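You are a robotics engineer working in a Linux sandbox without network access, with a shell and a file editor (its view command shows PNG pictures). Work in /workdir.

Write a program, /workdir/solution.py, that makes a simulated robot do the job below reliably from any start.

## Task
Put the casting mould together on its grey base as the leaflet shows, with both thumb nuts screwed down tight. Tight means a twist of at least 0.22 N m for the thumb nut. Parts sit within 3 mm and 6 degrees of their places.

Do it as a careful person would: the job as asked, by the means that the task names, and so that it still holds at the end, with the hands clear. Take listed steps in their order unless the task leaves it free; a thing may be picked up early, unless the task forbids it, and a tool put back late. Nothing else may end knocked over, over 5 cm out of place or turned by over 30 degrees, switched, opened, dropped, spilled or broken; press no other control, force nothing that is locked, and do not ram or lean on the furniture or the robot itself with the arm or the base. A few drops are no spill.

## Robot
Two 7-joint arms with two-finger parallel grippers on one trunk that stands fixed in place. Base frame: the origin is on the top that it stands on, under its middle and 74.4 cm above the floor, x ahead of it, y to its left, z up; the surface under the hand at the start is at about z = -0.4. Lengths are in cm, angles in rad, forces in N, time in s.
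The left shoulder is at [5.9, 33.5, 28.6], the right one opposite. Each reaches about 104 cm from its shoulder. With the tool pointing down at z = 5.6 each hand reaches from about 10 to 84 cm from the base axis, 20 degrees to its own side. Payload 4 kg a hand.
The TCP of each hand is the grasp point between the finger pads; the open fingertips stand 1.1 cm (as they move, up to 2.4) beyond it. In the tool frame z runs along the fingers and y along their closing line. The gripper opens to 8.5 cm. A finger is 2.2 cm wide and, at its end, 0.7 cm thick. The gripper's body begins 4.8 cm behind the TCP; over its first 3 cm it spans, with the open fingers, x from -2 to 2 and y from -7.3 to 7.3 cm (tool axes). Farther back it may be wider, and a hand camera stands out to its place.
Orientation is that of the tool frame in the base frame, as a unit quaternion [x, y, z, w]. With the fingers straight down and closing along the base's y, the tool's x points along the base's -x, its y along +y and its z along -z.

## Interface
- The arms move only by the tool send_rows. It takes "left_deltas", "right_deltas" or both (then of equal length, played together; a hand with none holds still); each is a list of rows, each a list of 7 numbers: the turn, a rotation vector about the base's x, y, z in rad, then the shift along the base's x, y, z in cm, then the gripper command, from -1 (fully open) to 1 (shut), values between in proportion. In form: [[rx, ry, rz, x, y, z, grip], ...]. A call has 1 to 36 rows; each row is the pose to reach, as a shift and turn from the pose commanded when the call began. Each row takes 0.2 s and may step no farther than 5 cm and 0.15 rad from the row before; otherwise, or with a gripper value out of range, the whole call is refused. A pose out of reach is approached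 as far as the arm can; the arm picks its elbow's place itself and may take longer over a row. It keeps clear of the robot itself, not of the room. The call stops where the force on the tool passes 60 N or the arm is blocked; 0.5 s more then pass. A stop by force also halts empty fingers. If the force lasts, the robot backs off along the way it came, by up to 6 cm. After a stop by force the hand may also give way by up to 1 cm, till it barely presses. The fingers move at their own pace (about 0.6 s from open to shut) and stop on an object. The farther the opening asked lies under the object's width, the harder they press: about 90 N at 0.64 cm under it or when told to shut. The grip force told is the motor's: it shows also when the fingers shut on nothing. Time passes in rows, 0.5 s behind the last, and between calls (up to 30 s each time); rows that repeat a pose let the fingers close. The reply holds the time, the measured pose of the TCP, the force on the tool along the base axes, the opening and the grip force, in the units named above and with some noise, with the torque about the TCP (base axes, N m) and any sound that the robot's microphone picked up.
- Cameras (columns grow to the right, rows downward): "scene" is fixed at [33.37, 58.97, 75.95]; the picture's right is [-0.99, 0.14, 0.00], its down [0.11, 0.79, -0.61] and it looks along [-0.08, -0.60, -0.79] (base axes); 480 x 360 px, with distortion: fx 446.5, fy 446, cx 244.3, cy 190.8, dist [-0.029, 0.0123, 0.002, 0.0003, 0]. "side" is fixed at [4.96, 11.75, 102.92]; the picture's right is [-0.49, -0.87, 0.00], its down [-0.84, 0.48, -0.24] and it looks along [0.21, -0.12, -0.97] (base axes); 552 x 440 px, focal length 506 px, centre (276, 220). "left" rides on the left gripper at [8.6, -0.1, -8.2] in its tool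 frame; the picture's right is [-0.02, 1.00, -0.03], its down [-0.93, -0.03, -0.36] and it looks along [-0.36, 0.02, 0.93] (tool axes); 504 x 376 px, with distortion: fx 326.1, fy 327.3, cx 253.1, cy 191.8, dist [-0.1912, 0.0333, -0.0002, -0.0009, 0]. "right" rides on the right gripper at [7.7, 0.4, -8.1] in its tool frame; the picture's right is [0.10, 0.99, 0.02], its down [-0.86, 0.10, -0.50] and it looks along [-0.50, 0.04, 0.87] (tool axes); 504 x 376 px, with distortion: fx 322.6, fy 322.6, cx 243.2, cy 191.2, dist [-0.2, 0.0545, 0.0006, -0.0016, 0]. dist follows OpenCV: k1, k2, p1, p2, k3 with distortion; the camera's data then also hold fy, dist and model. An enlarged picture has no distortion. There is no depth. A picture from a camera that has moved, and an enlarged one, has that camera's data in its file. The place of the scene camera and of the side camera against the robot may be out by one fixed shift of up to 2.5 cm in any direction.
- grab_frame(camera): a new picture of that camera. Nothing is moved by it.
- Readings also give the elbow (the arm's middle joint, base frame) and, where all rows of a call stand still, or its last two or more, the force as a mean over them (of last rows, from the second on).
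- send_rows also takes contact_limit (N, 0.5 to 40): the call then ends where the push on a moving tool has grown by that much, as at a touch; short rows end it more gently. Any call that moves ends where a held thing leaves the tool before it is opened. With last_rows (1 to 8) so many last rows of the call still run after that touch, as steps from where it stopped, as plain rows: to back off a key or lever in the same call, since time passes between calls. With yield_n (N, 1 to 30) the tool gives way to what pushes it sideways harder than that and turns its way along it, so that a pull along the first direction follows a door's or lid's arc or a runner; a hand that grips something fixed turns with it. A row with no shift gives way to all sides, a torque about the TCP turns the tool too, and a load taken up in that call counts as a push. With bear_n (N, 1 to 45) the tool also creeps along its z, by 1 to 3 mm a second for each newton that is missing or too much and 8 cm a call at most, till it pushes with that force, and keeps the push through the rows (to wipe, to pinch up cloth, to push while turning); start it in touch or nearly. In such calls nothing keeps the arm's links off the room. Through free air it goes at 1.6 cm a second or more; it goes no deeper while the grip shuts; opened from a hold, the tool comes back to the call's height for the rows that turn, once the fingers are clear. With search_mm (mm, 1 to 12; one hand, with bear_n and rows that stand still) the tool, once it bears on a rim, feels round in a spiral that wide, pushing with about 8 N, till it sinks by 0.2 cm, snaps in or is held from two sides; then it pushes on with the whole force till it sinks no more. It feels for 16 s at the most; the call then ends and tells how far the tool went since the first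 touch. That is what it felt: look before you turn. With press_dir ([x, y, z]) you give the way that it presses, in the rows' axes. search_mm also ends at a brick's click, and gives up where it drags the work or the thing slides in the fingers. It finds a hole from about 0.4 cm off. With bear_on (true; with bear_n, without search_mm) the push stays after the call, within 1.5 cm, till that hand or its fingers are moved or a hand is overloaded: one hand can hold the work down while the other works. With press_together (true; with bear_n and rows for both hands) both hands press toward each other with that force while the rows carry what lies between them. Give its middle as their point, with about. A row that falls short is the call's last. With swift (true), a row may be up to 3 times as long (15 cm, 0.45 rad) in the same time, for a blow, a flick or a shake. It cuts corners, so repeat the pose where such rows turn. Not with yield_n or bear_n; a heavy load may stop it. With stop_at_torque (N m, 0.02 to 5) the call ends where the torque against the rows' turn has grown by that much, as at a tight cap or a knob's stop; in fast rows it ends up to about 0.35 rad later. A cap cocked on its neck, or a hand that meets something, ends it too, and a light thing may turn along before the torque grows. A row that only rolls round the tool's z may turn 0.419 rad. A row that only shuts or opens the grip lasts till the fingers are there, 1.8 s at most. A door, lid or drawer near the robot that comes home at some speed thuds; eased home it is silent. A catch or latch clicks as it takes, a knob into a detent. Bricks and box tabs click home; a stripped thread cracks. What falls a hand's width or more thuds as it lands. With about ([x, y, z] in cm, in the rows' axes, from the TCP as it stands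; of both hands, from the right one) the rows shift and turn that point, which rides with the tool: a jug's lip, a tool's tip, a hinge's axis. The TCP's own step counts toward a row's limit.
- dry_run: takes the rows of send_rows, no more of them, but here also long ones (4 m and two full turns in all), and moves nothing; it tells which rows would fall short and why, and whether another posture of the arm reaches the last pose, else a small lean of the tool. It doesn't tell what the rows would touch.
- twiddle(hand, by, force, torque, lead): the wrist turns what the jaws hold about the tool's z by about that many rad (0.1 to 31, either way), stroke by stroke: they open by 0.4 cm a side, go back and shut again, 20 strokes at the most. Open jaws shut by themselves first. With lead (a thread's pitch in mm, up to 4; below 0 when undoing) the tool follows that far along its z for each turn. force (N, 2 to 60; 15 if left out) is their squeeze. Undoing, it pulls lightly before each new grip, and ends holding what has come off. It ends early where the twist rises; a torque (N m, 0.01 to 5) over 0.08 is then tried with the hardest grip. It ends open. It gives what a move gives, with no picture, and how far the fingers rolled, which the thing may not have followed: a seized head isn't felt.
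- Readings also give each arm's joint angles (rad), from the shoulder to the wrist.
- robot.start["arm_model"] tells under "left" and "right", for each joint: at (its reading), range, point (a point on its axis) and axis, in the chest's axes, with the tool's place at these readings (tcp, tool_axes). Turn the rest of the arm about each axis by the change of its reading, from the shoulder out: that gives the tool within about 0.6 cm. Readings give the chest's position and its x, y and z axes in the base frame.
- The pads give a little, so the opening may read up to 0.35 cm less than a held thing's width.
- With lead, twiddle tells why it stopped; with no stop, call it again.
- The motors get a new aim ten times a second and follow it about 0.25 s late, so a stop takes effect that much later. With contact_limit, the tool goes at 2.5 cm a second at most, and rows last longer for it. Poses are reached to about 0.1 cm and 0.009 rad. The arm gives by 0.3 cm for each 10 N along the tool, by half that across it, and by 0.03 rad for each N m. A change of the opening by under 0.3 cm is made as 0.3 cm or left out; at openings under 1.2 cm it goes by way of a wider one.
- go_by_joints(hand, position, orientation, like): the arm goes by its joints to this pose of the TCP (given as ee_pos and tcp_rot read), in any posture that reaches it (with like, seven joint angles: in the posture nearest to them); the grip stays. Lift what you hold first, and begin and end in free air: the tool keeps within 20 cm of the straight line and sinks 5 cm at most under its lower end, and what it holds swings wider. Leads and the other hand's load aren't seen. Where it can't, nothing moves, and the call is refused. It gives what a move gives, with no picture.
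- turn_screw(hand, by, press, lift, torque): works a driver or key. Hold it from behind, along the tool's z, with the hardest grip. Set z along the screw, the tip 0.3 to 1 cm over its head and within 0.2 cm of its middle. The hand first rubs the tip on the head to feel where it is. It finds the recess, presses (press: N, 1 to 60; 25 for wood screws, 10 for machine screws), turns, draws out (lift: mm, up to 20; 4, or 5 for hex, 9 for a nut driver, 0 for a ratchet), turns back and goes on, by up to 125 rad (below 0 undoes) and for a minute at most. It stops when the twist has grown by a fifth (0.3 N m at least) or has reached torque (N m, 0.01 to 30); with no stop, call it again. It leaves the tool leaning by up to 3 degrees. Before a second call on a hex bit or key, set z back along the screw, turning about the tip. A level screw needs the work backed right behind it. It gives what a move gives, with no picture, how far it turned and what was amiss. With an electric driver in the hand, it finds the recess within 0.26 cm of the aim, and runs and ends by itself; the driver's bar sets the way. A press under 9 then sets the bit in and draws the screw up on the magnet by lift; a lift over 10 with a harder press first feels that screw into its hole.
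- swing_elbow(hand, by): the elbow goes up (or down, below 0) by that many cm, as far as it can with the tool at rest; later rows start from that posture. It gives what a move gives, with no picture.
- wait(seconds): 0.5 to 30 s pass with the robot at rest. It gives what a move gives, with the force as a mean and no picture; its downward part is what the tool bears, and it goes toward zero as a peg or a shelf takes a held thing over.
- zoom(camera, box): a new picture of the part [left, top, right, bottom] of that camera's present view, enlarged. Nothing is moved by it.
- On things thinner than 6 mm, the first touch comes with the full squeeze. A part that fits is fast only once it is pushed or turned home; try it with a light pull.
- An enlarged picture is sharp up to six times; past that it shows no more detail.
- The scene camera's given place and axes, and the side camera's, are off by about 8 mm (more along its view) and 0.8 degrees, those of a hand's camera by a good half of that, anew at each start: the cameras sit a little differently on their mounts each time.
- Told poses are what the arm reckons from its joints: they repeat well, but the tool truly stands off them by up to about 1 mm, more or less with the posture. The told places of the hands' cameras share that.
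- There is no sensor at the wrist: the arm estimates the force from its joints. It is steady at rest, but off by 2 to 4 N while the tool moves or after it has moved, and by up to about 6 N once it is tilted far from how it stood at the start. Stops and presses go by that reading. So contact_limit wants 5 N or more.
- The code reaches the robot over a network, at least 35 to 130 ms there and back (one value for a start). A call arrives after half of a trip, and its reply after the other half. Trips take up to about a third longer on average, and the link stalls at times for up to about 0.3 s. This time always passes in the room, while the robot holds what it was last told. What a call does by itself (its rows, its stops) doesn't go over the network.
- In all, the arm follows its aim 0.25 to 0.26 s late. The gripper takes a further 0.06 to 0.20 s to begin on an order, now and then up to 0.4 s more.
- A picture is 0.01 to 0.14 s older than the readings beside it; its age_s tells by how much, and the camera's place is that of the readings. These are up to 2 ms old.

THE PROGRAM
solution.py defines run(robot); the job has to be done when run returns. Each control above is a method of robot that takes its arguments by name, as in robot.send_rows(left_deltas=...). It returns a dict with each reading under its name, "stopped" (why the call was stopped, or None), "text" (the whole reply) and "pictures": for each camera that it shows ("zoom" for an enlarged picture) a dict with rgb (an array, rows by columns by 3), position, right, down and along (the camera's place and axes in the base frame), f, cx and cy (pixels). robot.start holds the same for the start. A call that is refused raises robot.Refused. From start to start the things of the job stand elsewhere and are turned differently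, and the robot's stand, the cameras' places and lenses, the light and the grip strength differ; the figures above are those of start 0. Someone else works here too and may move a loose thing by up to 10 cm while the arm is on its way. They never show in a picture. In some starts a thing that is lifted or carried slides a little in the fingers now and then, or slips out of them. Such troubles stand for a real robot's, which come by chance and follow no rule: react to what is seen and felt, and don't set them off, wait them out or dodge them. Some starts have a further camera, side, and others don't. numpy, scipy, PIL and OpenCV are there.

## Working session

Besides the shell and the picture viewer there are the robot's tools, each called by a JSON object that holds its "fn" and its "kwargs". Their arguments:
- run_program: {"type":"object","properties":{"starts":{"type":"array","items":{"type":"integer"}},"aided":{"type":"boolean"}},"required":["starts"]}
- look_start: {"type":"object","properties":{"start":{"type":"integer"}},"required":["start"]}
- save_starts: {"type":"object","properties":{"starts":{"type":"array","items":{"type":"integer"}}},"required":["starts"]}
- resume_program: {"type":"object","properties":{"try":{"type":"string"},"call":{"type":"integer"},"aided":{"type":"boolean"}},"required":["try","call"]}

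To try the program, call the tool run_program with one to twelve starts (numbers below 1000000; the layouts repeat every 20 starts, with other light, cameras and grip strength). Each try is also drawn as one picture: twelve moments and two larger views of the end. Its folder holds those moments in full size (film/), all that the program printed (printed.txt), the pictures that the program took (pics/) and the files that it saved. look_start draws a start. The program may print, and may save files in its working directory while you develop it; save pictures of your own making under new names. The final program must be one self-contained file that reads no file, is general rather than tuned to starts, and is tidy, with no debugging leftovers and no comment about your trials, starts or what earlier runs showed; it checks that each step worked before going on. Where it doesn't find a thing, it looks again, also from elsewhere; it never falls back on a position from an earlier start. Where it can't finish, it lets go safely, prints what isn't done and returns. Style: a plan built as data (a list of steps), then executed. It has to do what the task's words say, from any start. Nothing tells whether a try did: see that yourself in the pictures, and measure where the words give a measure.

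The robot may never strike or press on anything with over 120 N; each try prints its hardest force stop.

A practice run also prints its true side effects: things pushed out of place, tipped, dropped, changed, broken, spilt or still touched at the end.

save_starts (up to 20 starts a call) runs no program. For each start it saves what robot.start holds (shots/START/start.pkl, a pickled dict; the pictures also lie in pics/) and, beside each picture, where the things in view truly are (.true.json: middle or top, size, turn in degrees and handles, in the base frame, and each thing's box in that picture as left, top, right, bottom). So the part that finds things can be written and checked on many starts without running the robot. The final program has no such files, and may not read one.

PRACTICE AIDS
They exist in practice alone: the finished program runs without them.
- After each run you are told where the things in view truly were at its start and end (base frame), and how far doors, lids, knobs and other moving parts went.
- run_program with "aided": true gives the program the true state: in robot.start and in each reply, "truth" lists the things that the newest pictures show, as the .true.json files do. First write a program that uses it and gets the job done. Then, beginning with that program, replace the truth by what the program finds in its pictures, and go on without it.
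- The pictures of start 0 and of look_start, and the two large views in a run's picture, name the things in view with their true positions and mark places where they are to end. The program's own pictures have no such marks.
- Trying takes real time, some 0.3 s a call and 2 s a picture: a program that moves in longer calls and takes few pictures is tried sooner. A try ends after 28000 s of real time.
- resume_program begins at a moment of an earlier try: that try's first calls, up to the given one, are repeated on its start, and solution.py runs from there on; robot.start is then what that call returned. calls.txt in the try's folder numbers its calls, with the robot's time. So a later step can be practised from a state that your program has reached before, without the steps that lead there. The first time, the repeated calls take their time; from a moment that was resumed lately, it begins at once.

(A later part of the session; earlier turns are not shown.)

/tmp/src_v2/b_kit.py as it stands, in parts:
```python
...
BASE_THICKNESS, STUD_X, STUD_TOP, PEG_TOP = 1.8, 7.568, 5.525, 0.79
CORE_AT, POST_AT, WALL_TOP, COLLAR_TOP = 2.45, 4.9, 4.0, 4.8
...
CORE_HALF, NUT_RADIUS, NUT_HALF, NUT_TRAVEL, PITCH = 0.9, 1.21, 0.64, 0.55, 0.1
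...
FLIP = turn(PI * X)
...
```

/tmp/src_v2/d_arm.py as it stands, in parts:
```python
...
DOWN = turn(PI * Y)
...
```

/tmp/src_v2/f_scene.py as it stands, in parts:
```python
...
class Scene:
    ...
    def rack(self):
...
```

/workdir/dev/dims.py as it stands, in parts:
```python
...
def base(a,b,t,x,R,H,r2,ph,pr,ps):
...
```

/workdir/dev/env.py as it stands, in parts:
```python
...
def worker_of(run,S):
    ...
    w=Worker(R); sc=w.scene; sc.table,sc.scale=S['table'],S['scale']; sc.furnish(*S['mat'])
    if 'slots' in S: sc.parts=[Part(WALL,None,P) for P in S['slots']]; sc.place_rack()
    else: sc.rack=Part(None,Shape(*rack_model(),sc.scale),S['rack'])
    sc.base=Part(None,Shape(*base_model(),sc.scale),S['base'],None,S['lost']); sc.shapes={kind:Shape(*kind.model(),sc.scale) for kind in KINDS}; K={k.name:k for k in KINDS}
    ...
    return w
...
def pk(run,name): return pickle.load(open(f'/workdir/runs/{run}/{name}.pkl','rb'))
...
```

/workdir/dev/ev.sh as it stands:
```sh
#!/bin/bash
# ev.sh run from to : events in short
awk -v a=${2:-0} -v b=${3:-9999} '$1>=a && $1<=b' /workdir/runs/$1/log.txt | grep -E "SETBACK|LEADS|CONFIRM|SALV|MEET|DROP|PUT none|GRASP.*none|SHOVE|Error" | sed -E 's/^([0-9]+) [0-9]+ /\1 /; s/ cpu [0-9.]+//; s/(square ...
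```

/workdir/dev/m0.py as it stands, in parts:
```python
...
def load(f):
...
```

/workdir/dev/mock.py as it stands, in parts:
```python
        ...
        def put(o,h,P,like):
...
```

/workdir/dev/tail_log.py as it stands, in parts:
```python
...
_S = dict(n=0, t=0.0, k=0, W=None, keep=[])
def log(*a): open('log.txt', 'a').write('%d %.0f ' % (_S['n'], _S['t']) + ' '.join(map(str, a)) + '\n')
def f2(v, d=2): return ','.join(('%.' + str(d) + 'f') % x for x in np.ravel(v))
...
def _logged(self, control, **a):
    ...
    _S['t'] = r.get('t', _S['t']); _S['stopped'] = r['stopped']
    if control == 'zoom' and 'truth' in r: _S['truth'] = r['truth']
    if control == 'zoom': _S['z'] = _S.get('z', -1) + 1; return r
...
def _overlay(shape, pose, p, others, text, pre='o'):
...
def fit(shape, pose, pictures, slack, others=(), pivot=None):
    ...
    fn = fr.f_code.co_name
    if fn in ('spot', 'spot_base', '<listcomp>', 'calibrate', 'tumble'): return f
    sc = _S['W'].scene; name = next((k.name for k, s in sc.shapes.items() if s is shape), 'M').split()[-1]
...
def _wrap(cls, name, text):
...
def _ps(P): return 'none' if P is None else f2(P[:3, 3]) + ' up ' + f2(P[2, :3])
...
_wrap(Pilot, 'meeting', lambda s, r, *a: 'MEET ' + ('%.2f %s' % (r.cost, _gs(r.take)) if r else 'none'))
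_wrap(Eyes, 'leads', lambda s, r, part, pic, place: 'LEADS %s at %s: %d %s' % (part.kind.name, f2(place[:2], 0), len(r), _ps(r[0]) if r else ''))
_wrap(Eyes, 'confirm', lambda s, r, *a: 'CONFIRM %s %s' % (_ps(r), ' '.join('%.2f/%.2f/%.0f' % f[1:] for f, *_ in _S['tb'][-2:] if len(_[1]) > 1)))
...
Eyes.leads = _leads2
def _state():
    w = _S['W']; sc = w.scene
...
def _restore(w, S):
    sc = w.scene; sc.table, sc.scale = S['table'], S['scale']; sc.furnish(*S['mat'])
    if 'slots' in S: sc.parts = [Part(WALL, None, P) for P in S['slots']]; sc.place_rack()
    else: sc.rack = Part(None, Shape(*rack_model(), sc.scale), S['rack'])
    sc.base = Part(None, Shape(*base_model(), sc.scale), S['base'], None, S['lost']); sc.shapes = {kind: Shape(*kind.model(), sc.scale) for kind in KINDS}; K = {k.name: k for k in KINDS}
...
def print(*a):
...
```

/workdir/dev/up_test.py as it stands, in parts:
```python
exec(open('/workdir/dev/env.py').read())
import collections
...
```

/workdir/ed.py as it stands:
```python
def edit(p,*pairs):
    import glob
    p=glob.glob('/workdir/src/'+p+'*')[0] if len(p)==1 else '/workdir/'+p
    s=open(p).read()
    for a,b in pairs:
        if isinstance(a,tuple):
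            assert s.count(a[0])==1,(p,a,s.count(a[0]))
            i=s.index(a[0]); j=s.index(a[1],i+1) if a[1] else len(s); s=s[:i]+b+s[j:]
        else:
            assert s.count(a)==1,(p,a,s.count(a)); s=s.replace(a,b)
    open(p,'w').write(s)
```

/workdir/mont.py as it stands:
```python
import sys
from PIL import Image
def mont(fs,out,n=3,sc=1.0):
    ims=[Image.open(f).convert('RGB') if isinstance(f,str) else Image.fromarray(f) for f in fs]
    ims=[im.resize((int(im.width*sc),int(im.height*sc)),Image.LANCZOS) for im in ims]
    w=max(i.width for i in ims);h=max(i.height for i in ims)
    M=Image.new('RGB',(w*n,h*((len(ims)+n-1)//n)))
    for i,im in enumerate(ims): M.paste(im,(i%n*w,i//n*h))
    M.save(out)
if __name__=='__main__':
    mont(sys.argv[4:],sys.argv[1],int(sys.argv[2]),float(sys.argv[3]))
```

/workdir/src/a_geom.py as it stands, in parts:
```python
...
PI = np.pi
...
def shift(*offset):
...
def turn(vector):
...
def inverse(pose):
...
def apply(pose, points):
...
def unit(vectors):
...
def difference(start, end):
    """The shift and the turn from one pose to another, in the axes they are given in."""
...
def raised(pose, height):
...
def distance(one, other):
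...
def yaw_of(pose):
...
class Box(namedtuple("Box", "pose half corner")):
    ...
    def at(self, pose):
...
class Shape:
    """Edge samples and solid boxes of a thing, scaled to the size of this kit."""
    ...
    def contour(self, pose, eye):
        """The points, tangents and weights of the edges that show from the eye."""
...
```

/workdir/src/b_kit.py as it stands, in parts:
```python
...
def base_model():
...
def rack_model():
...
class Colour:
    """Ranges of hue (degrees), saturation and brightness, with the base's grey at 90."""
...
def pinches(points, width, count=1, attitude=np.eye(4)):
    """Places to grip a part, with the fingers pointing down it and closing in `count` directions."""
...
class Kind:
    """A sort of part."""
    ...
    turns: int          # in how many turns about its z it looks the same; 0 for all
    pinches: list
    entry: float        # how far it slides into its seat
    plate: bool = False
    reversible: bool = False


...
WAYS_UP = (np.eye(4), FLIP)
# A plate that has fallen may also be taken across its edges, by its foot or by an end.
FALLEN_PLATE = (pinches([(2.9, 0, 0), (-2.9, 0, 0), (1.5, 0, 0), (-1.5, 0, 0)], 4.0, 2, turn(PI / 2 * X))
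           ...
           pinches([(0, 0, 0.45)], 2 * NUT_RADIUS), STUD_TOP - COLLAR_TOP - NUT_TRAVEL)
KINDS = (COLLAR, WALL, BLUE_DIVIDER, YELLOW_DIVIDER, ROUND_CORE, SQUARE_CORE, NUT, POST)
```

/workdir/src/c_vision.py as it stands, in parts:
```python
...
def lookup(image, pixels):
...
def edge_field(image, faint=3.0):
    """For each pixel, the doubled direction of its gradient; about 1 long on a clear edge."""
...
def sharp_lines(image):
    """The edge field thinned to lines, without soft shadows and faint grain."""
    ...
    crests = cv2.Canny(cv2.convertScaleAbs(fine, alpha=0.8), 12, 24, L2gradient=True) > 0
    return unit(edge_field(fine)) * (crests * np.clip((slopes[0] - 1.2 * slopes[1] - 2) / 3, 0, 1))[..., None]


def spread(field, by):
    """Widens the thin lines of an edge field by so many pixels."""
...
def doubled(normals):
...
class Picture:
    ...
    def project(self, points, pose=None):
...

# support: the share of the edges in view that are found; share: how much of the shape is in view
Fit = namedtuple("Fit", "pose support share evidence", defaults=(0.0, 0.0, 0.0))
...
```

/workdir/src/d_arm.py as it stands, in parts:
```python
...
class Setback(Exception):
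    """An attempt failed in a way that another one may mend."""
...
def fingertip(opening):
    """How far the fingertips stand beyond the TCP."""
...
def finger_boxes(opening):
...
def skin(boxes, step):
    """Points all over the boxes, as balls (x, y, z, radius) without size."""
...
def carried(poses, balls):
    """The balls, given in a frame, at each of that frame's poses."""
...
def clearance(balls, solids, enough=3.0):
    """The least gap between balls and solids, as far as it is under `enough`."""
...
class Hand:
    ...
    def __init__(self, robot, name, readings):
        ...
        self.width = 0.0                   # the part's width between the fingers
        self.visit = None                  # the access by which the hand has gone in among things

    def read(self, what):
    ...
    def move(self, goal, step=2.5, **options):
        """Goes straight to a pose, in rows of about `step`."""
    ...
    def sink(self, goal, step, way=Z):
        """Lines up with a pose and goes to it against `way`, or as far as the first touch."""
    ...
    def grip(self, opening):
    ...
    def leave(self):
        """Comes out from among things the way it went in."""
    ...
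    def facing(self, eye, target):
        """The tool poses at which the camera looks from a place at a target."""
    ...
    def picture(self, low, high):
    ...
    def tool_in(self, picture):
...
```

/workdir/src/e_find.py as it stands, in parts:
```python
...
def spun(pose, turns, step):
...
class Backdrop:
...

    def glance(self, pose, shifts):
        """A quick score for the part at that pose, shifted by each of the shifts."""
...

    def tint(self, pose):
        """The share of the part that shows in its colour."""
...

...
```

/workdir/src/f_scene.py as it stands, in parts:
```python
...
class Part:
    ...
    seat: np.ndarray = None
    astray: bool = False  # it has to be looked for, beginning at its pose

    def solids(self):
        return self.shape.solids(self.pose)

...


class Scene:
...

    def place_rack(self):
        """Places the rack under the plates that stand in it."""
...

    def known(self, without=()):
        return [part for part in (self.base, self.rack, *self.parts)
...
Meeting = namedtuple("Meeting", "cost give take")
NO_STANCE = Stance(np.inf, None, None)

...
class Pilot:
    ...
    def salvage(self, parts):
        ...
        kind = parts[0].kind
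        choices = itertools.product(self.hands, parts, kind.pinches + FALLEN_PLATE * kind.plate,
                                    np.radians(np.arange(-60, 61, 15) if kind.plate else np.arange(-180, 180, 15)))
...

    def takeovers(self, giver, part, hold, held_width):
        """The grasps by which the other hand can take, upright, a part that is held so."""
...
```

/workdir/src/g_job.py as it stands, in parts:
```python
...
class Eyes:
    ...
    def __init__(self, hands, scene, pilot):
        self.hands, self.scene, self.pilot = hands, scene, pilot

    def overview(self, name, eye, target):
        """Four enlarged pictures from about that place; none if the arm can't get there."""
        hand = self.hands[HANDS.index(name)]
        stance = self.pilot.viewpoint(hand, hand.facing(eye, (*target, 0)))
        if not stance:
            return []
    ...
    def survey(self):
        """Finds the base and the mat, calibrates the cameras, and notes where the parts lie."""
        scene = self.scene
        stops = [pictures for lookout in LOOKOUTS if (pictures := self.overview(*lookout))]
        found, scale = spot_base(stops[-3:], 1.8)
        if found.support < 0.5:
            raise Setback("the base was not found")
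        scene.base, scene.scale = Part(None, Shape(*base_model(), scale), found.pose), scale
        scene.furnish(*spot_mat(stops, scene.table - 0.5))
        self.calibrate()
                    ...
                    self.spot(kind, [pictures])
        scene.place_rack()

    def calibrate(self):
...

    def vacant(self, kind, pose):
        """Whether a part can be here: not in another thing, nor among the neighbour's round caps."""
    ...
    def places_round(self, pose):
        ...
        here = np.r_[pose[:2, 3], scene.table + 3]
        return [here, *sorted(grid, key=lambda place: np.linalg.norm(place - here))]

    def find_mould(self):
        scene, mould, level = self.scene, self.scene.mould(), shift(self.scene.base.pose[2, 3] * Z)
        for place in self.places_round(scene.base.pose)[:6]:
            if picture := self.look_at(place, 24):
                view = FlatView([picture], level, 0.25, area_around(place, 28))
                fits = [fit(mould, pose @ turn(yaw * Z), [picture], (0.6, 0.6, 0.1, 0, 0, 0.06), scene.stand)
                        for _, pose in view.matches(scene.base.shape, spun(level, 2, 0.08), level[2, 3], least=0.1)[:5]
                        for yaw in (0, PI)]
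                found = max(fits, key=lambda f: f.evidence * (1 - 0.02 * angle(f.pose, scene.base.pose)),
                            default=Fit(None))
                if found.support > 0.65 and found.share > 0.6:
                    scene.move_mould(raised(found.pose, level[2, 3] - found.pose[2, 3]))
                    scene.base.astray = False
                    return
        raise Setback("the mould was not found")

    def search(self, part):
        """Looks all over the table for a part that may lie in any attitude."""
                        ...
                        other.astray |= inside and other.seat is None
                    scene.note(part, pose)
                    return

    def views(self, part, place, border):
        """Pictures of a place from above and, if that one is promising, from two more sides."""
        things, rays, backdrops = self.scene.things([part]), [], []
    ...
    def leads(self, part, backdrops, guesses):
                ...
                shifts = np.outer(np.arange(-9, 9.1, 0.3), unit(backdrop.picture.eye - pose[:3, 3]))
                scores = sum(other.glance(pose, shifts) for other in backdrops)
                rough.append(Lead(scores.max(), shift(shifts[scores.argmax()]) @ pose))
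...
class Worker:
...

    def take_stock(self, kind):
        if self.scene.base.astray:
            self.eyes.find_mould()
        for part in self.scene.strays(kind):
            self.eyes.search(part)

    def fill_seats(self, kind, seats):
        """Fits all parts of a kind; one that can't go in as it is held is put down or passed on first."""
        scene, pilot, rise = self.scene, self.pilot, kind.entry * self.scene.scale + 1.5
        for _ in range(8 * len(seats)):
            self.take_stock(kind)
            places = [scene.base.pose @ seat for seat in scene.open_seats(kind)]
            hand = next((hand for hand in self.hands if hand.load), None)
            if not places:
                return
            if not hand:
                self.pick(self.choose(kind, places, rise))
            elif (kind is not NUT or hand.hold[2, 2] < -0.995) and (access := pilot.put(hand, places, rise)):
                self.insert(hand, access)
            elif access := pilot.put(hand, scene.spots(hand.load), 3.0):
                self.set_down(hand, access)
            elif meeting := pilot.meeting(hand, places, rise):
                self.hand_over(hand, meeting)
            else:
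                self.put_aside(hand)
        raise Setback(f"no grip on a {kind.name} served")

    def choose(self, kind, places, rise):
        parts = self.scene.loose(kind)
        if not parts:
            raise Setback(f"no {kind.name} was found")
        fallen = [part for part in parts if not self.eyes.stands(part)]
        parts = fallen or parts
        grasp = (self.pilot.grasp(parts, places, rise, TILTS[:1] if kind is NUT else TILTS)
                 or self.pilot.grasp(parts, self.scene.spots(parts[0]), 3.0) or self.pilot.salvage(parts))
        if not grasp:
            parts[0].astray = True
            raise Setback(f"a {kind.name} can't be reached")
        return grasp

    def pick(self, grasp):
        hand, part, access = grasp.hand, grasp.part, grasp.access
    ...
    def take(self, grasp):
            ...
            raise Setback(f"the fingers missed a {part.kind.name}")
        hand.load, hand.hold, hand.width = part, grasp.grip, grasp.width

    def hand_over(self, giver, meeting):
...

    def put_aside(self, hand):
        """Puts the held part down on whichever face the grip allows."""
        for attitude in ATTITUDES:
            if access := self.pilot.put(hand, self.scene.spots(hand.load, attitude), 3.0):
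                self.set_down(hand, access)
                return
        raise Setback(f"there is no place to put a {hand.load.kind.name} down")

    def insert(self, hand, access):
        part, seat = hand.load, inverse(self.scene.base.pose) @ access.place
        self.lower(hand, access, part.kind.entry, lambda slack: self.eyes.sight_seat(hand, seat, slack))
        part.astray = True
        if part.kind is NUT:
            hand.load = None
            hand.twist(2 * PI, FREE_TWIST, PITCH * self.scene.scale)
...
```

```bash
cd /workdir && cat > /tmp/e.py <<'EOF'
from ed import edit
edit('b',
('''    pinches: list
    entry: float        # how far it slides into its seat
''','''    entry: float        # how far it slides into its seat
    pinches: list
    spares: list        # further pinches, for a part that has fallen
'''),
(('# A plate that has fallen may','KINDS = ('),'''SIDEWAYS = turn(PI / 2 * X)
# A plate that has fallen may also be taken across its edges, by a corner, by its foot or by an end.
FALLEN_PLATE = (pinches([(2.9, 0, 0), (-2.9, 0, 0), (1.5, 0, 0), (-1.5, 0, 0)], 4.0, 2, SIDEWAYS)
                + pinches([(3.6, 0, 1.2)], 0.4, 2) + pinches([(2, 0, 1.2), (3.6, 0, 1.2)], 0.4, 2, FLIP)
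                + pinches([(0, 0, 3.7)], 0.4, 2, turn(PI / 2 * Y)))
MAT = Colour((165, 260), (0.08, 1))
ROUND_CORE = Kind("round core", round_core_model, Colour((315, 358), (0.22, 0.6)), 0, PEG_TOP,
                  pinches([(0, 0, 0.25)], 3.2), pinches([(0, 0, 0.8)], 2 * CORE_HALF, 2, SIDEWAYS))
SQUARE_CORE = Kind("square core", square_core_model, Colour((85, 165), (0.12, 0.6)), 4, PEG_TOP,
                   pinches([(0, 0, 0.25)], 2.9), pinches([(0, 0, 0.8)], 2 * CORE_HALF, 2, SIDEWAYS))
POST = Kind("corner post", post_model, Colour(saturation=(0, 0.35), brightness=70), 4, 1.0,
            pinches([(0, 0, 1.5)], 1.6), pinches([(0, 0, 0)], 5.0, 1, SIDEWAYS), reversible=True)
WALL = Kind("mould wall", wall_model, Colour(saturation=(0, 0.17), brightness=135), 2, WALL_TOP,
            pinches([(0, 0, 1.2), (2, 0, 1.2), (-2, 0, 1.2)], 0.4), FALLEN_PLATE, plate=True)
BLUE_DIVIDER = Kind("blue divider", blue_divider_model, Colour((200, 240), (0.34, 1)), 2, WALL_TOP,
                    WALL.pinches, FALLEN_PLATE, plate=True)
YELLOW_DIVIDER = Kind("yellow divider", yellow_divider_model, Colour((34, 62), (0.38, 1), 120), 2, WALL_TOP,
                      pinches([(2, 0, 1.2)], 0.4, 2), FALLEN_PLATE, plate=True)
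COLLAR = Kind("pouring collar", collar_model, Colour((8, 35), (0.42, 1)), 2, STUD_TOP - WALL_TOP,
              pinches([(0, 5.225, 0)], 1.28, 2), pinches([(3, 5.225, 0), (-3, 5.225, 0)], 1.28, 2), reversible=True)
NUT = Kind("thumb nut", nut_model, Colour((28, 62), (0.4, 1)), 0, STUD_TOP - COLLAR_TOP - NUT_TRAVEL,
           pinches([(0, 0, 0.45)], 2 * NUT_RADIUS), pinches([(0, 0, 0.4)], 2 * NUT_HALF, 2, SIDEWAYS))
'''))
edit('c',('''# support: the share of the edges''','''def glance(shape, pose, shifts, picture, field):
    """A quick score for a shape at a pose that is shifted by each of the shifts."""
    points, tangents, weights = shape.contour(pose, picture.eye)
    some = slice(None, None, len(points) // 400 + 1)
    along = unit(picture.project(points + 0.01 * tangents) - picture.project(points))
    edges = lookup(field, picture.project(points[some] + shifts[:, None]))
    return -(edges * doubled(along[some])).sum(2) @ weights[some] / weights[some].sum()


# support: the share of the edges'''),
('''    return unit(edge_field(fine)) * (crests''','''    crests[:3] = crests[-3:] = crests[:, :3] = crests[:, -3:] = False
    return unit(edge_field(fine)) * (crests'''))
edit('d',('''        self.visit = None                  # the access''','''        self.attempts = 0                  # how often it was tried to place the part with this grip
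        self.visit = None                  # the access'''))
edit('e',(('    def glance(self','    def tint('),''))
edit('f',
('''    astray: bool = False  # it has to be looked for, beginning at its pose
''','''    astray: bool = False  # it has to be looked for, beginning at its pose
    missed: int = 0       # how many searches for it were in vain
'''),
(('    def place_rack(self','    def known('),''),
('''NO_STANCE =''','''Shove = namedtuple("Shove", "cost hand start way access")
SHOVE_LENGTH = 4.5
NO_STANCE ='''),
('kind.pinches + FALLEN_PLATE * kind.plate,','kind.pinches + kind.spares,'),
('''    def takeovers(self''','''    def shove(self, part):
        """The best push with shut fingers that takes a part to where it has more room; or None."""
        balls, floor, options = skin(part.solids(), 0.6), self.scene.table + 0.15, []
        solids = [solid for solid in self.scene.solids([part]) if clearance(balls, [solid], 9) < 9]
        points, tips = balls[:, :3], skin([b.at(shift(-fingertip(0) * Z)) for b in finger_boxes(0)[:4]], 0.8)
        axis = part.pose[:3, np.argmax(part.shape.half - 20 * np.abs(part.pose[2, :3]))]

        def gaps(offset):
            return np.min([np.full(len(points), 3)] + [solid.gap(points + offset) for solid in solids], 0)

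        for heading in spun(turn(np.arctan2(axis[1], axis[0]) * Z), 1, PI / 8):
            way = heading[:3, 0]
            steps = np.outer(np.linspace(0, SHOVE_LENGTH + 0.7, 13), way)
            before, *passing, after = map(gaps, steps)
            if np.mean((before > 0.4) & (np.min(passing, 0) < 0)) > 0.03:
                continue
            for point, spin in itertools.product(self.random.permutation(points)[:150], spun(heading, 2, PI / 2)):
                tip = shift(*(point - 1.8 * way)[:2], max(point[2] - 0.6, floor)) @ spin @ DOWN
                if tip[2, 3] < point[2] - 0.25 and clearance(carried([tip], tips), part.solids()) > 0.3:
                    gap = clearance(carried([shift(step) @ tip for step in steps], tips), solids)
                    lever = abs(np.cross(way, point - part.pose[:3, 3])[2])
                    options.append((crowding(gap, 0.1, 0.6) + 0.5 * lever - 5 * np.mean(after - before), tip, way))
        shoves = []
        for cost, tip, way in sorted(options, key=lambda option: option[0])[:60]:
            for hand, spin, tilt in itertools.product(self.hands, (0, PI), (0, 0.5, -0.5)):
                start = raised(tip @ turn(spin * Z) @ turn(tilt * Y) @ shift(-fingertip(0) * Z), 1.1 * abs(tilt))
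                obstacles, fingers = self.obstacles(hand, [part]), hand.balls(0, 0.7)
                first, last = (self.access(hand, part.shape, shift(by * way) @ part.pose, inverse(part.pose) @ start,
                                           fingers, 3 * Z, obstacles) for by in (0, SHOVE_LENGTH + 0.7))
                if first and last:
                    shoves.append(Shove(cost + first.cost, hand, start, way, first))
        return cheapest(shoves)

    def takeovers(self'''))
edit('g',
('''        self.hands, self.scene, self.pilot = hands, scene, pilot

''','''        self.hands, self.scene, self.pilot = hands, scene, pilot
        self.drift = np.zeros(3)  # a look that is repeated is taken from a little elsewhere

    def move_on(self):
        self.drift = self.pilot.random.uniform(-6, 6, 3) * (1, 1, 0)

'''),
('hand.facing(eye, (*target, 0))','hand.facing(eye + self.drift, (*target, 0) + self.drift)'),
('''        found, scale = spot_base(stops[-3:], 1.8)
''','''        found, scale = spot_base(stops if self.drift.any() else stops[-3:], 1.8)
        self.move_on()
'''),
('''        scene.base, scene.scale = Part(None, Shape(*base_model(), scale), found.pose), scale
''','''        scene.base, scene.scale, scene.parts = Part(None, Shape(*base_model(), scale), found.pose), scale, []
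'''),
('''        scene.place_rack()
''','''        self.spot_rack(stops)
'''),
('''    def vacant(self''','''    def spot_rack(self, stops):
        """Finds the rack under the plates that stand in it."""
        scene, shape = self.scene, Shape(*rack_model(), self.scene.scale)
        plates = [part.pose for part in scene.parts if part.kind.plate and not part.astray]
        if not plates:
            raise Setback("the rack was not found")
        pictures = min(stops, key=lambda pictures: distance(pictures[0].pose, plates[0]))
        fits = [fit(shape, plates[0] @ shift(0, y, scene.table - plates[0][2, 3]), pictures,
                    (0.3, 0.3, 0, 0, 0, 0.03), scene.solids()) for y in RACK_SLOTS * scene.scale]
        scene.rack = Part(None, shape, max(fits, key=lambda found: found.support).pose)

    def vacant(self'''),
('''        return [here, *sorted(grid, key''','''        return [here, *sorted(grid + self.drift, key'''),
(('    def find_mould(self','    def search(self'),'''    def find_mould(self):
        """Finds the mould again after it has been pushed about."""
        scene, mould, span = self.scene, self.scene.mould(), np.arange(-13, 13.1, 0.5)
        shifts = np.array([(x, y, 0) for x in span for y in span])
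        self.move_on()
        if picture := self.look_at(scene.base.pose[:3, 3] + self.drift, 24):
            field, rough = spread(sharp_lines(picture.rgb), 4), []
            for pose in (scene.base.pose @ turn(yaw * Z) for yaw in np.arange(-PI / 2, PI / 2, 0.04)):
                scores = glance(mould, pose, shifts, picture, field)
                rough.append(Lead(scores.max(), shift(shifts[scores.argmax()]) @ pose))
            found = max((fit(mould, pose, [picture], (0.6, 0.6, 0.1, 0, 0, 0.05), scene.solids(scene.built()))
                         for _, pose in best_first(rough)[:12]), key=lambda found: found.evidence)
            if found.support > 0.55 and found.share > 0.5:
                scene.move_mould(raised(found.pose, scene.base.pose[2, 3] - found.pose[2, 3]))
                scene.base.astray = False

'''),
('''        scene = self.scene
        for place in self.places_round(part.pose):''','''        scene = self.scene
        self.move_on()
        for place in self.places_round(part.pose):'''),
('''                    scene.note(part, pose)
                    return

''','''                    scene.note(part, pose)
                    return
        part.missed += 1

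'''),
('other.glance(pose, shifts) for other in backdrops','glance(part.shape, pose, shifts, b.picture, b.field) for b in backdrops'),
(('    def take_stock(self','    def pick(self'),'''    def take_stock(self, kind):
        """Looks for the mould and for the parts of a kind, as far as their places are in doubt."""
        scene = self.scene
        if scene.base.astray:
            self.eyes.find_mould()
        for part in scene.strays(kind):
            if part.missed < 2:
                self.eyes.search(part)
        if scene.base.astray:
            raise Setback("the mould was not found")

    def fill_seats(self, kind, seats):
        """Fits all parts of a kind."""
        scene, rise = self.scene, kind.entry * self.scene.scale + 1.5
        for _ in range(8 * len(seats)):
            self.take_stock(kind)
            places = [scene.base.pose @ seat for seat in scene.open_seats(kind)]
            if not places:
                return
            if hand := next((hand for hand in self.hands if hand.load), None):
                self.place(hand, places, rise)
            else:
                self.fetch(kind, places, rise)
        raise Setback(f"no grip on a {kind.name} served")

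    def fetch(self, kind, places, rise):
        """Takes up a part, a fallen one first; one that can't be gripped where it lies is pushed free."""
        loose = self.scene.loose(kind)
        fallen = [part for part in loose if not self.eyes.stands(part)]
        for parts in filter(None, (fallen, [part for part in loose if part not in fallen])):
            if grasp := (self.pilot.grasp(parts, places, rise, TILTS[:1] if kind is NUT else TILTS)
                         or self.pilot.grasp(parts, self.scene.spots(parts[0]), 3.0) or self.pilot.salvage(parts)):
                return self.pick(grasp)
            if shove := self.pilot.shove(parts[0]):
                return self.push(parts[0], shove)
        for part in loose:
            part.astray = True
        raise Setback(f"a {kind.name} can't be reached" if loose else f"no {kind.name} was found")

    def place(self, hand, places, rise):
        """Fits the held part; one that can't go in as it is held is put down or passed on instead."""
        pilot, part = self.pilot, hand.load
        hand.attempts += 1
        if hand.attempts > 3:
            self.put_aside(hand)
        elif (part.kind is not NUT or hand.hold[2, 2] < -0.995) and (access := pilot.put(hand, places, rise)):
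            self.insert(hand, access)
        elif access := pilot.put(hand, self.scene.spots(part), 3.0):
            self.set_down(hand, access)
        elif meeting := pilot.meeting(hand, places, rise):
            self.hand_over(hand, meeting)
        else:
            self.put_aside(hand)

    def push(self, part, shove):
        hand = shove.hand
        hand.grip(0)
        self.pilot.enter(hand, shove.access)
        hand.move(shove.access.gate, 1.8)
        part.astray = True
        hand.sink(shove.start, 0.3)
        hand.sink(shift((SHOVE_LENGTH + 0.7) * shove.way) @ hand.pose, 0.3, -shove.way)
        hand.move(shift(-0.8 * shove.way) @ hand.pose)
        hand.leave()

'''),
('''        hand.load, hand.hold, hand.width = part, grasp.grip, grasp.width
''','''        hand.load, hand.hold, hand.width, hand.attempts = part, grasp.grip, grasp.width, 0
'''),
(('    def put_aside(self','    def insert(self'),'''    def put_aside(self, hand):
        """Puts the held part down by feel, on whichever face the grip allows, to be looked at anew."""
        part = hand.load
        for attitude in ATTITUDES:
            if access := self.pilot.put(hand, self.scene.spots(part, attitude), 3.0):
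                self.pilot.enter(hand, access)
                hand.move(access.gate, 0.5, contact_limit=8)
                hand.sink(raised(access.place, -0.3) @ hand.hold, 0.16)
                part.astray = True
                self.release(hand)
                return hand.leave()
        raise Setback(f"there is no place to put a {part.kind.name} down")

'''))
edit('dev/env.py',("sc.parts=[Part(WALL,None,P) for P in S['slots']]; sc.place_rack()\n    else: ","a,b=max(itertools.combinations(S['slots'],2),key=lambda p:distance(*p)); x,y=difference(a,b)[:2]; S['rack']=shift(a[0,3]+x/2,a[1,3]+y/2,sc.table)@turn(np.arctan2(-x,y)*Z)\n    "))
edit('dev/tail_log.py',("sc.parts = [Part(WALL, None, P) for P in S['slots']]; sc.place_rack()\n    else: ","a,b=max(itertools.combinations(S['slots'],2),key=lambda p:distance(*p)); x,y=difference(a,b)[:2]; S['rack']=shift(a[0,3]+x/2,a[1,3]+y/2,sc.table)@turn(np.arctan2(-x,y)*Z)\n    "),
("'calibrate', 'tumble'):","'calibrate', 'tumble', 'snap', '__init__', '<genexpr>'):"),
(("_wrap(Eyes, 'leads'","def _state():"),'''_wrap(Pilot, 'shove', lambda s, r, *a: 'SHOVE ' + ('%.2f %s %s way %s' % (r.cost, r.hand.name, f2(r.start[:3, 3], 1), f2(r.way[:2])) if r else 'none'))
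_wrap(Eyes, 'confirm', lambda s, r, *a: 'CONFIRM %s' % _ps(r))
_wrap(Eyes, 'find_mould', lambda s, r: 'MOULD %s %s yaw %.2f' % (not s.scene.base.astray, f2(s.scene.base.pose[:2, 3]), yaw_of(s.scene.base.pose)))
_wrap(Eyes, 'spot_rack', lambda s, r, *a: 'RACK off %s' % f2(s.scene.rack.pose[:2, 3] - np.mean([p.pose[:2, 3] for p in s.scene.parts if p.kind.plate], 0)))
_wrap(Worker, 'put_aside', lambda *a: 'ASIDE')
_wrap(Eyes, 'check_nut', lambda s, r, *a: 'NUTGAP %.3f' % r)
def _pd(p): return dict(z=p.z, cam=p.pose, told=p.told, focal=p.focal, centre=p.centre, fingers=[tuple(b) for b in p.fingers], balance=p.hand.balance, tool=p.hand.tool_in(p))
_leads = Eyes.leads
def _leads2(self, part, backdrops, guesses):
    t = time.process_time(); r = _leads(self, part, backdrops, guesses)
    if not backdrops: return r
    pickle.dump(dict(state=_state(), part=self.scene.parts.index(part), place=backdrops[0].place, pics=[_pd(b.picture) for b in backdrops], guesses=guesses, result=[tuple(l) for l in r], truth=sum(_S.get('truths', []), [])), open('views_%d.pkl' % _S['n'], 'wb'))
    log('LEADS', part.kind.name, f2(backdrops[0].place[:2], 0) + ':', *(('%.2f' % r[0].merit, f2(r[0].pose[:3, 3], 0)) if r else ()), 'cpu %.1f' % (time.process_time() - t))
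    if r and guesses:
        for b in backdrops: _overlay(part.shape, r[0].pose, b.picture, b.solids, '%d confirm %.2f' % (_S['n'], r[0].merit), 'c')
    return r
Eyes.leads = _leads2
'''),
("_S['truth'] = r['truth']","_S['truths'] = _S.get('truths', [])[-2:] + [r['truth']]"))
edit('dev/mock.py',("        sc.place_rack()\n","        PL=[p.pose for p in sc.parts if p.kind.plate]; sc.rack=G['Part'](None,G['Shape'](*G['rack_model'](),k),sh(*np.mean(PL,0)[:2,3],sc.table)@tu(G['yaw_of'](PL[0])*Z))\n"))
edit('dev/ev.sh',('SHOVE|','SHOVE|MOULD|ASIDE|'))
EOF
PYTHONPATH=. python3 /tmp/e.py; cat > dev/t.py <<'EOF'
exec(open('/workdir/dev/env.py').read())
run='021_start8'; D=pk(run,'leads_382'); w=worker_of(run,D['state']); sc=w.scene; part=sc.parts[D['part']]
T=pickle.load(open('/tmp/tp.pkl','rb'))[(run,(31.4,31.6,3.2))]; sc.note(part,T)
def show(n,f):
    t=time.time(); r=f(); print(n,'%.1fs'%(time.time()-t),r and (round(r.cost,2),r.hand.name,*((r.start[:3,3],r.way,r.start[2,2]) if n=='shove' else (r.width,r.grip[:3,3],r.grip[:3,2])))); return r
places=[sc.base.pose@s for s in sc.open_seats(WALL)]
for it in range(2):
    print(apply(inverse(sc.rack.pose),part.pose[:3,3]))
    show('grasp',lambda:w.pilot.grasp([part],places,6)); show('salv',lambda:w.pilot.salvage([part])); s=show('shove',lambda:w.pilot.shove(part)); part.pose=shift(s.way*4.5)@part.pose
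run='021_start11'
for f in sorted(glob.glob(f'/workdir/runs/{run}/confirm_*.pkl')):
    D=pickle.load(open(f,'rb'))
    if D['result'] is not None and D['state']['parts'][D['part']][0]=='thumb nut': break
w=worker_of(run,D['state']); sc=w.scene; part=sc.parts[D['part']]; sc.note(part,D['result']); print([p.pose[:3,3] for p in sc.all_of(NUT)],part.pose[:3,2])
for it in range(2): show('salv',lambda:w.pilot.salvage([part])); s=show('shove',lambda:w.pilot.shove(part)); part.pose=shift(s.way*4.5)@part.pose
EOF
python3 dev/t.py
```

```text
[-1.206 -0.288  3.851]
grasp 0.8s None
salv 2.1s None
shove 3.5s NoneTraceback (most recent call last):
  File "/workdir/dev/t.py", line 9, in <module>
    show('grasp',lambda:w.pilot.grasp([part],places,6)); show('salv',lambda:w.pilot.salvage([part])); s=show('shove',lambda:w.pilot.shove(part)); part.pose=shift(s.way*4.5)@part.pose
                                                                                                                                                                  ^^^^^
AttributeError: 'NoneType' object has no attribute 'way'
```

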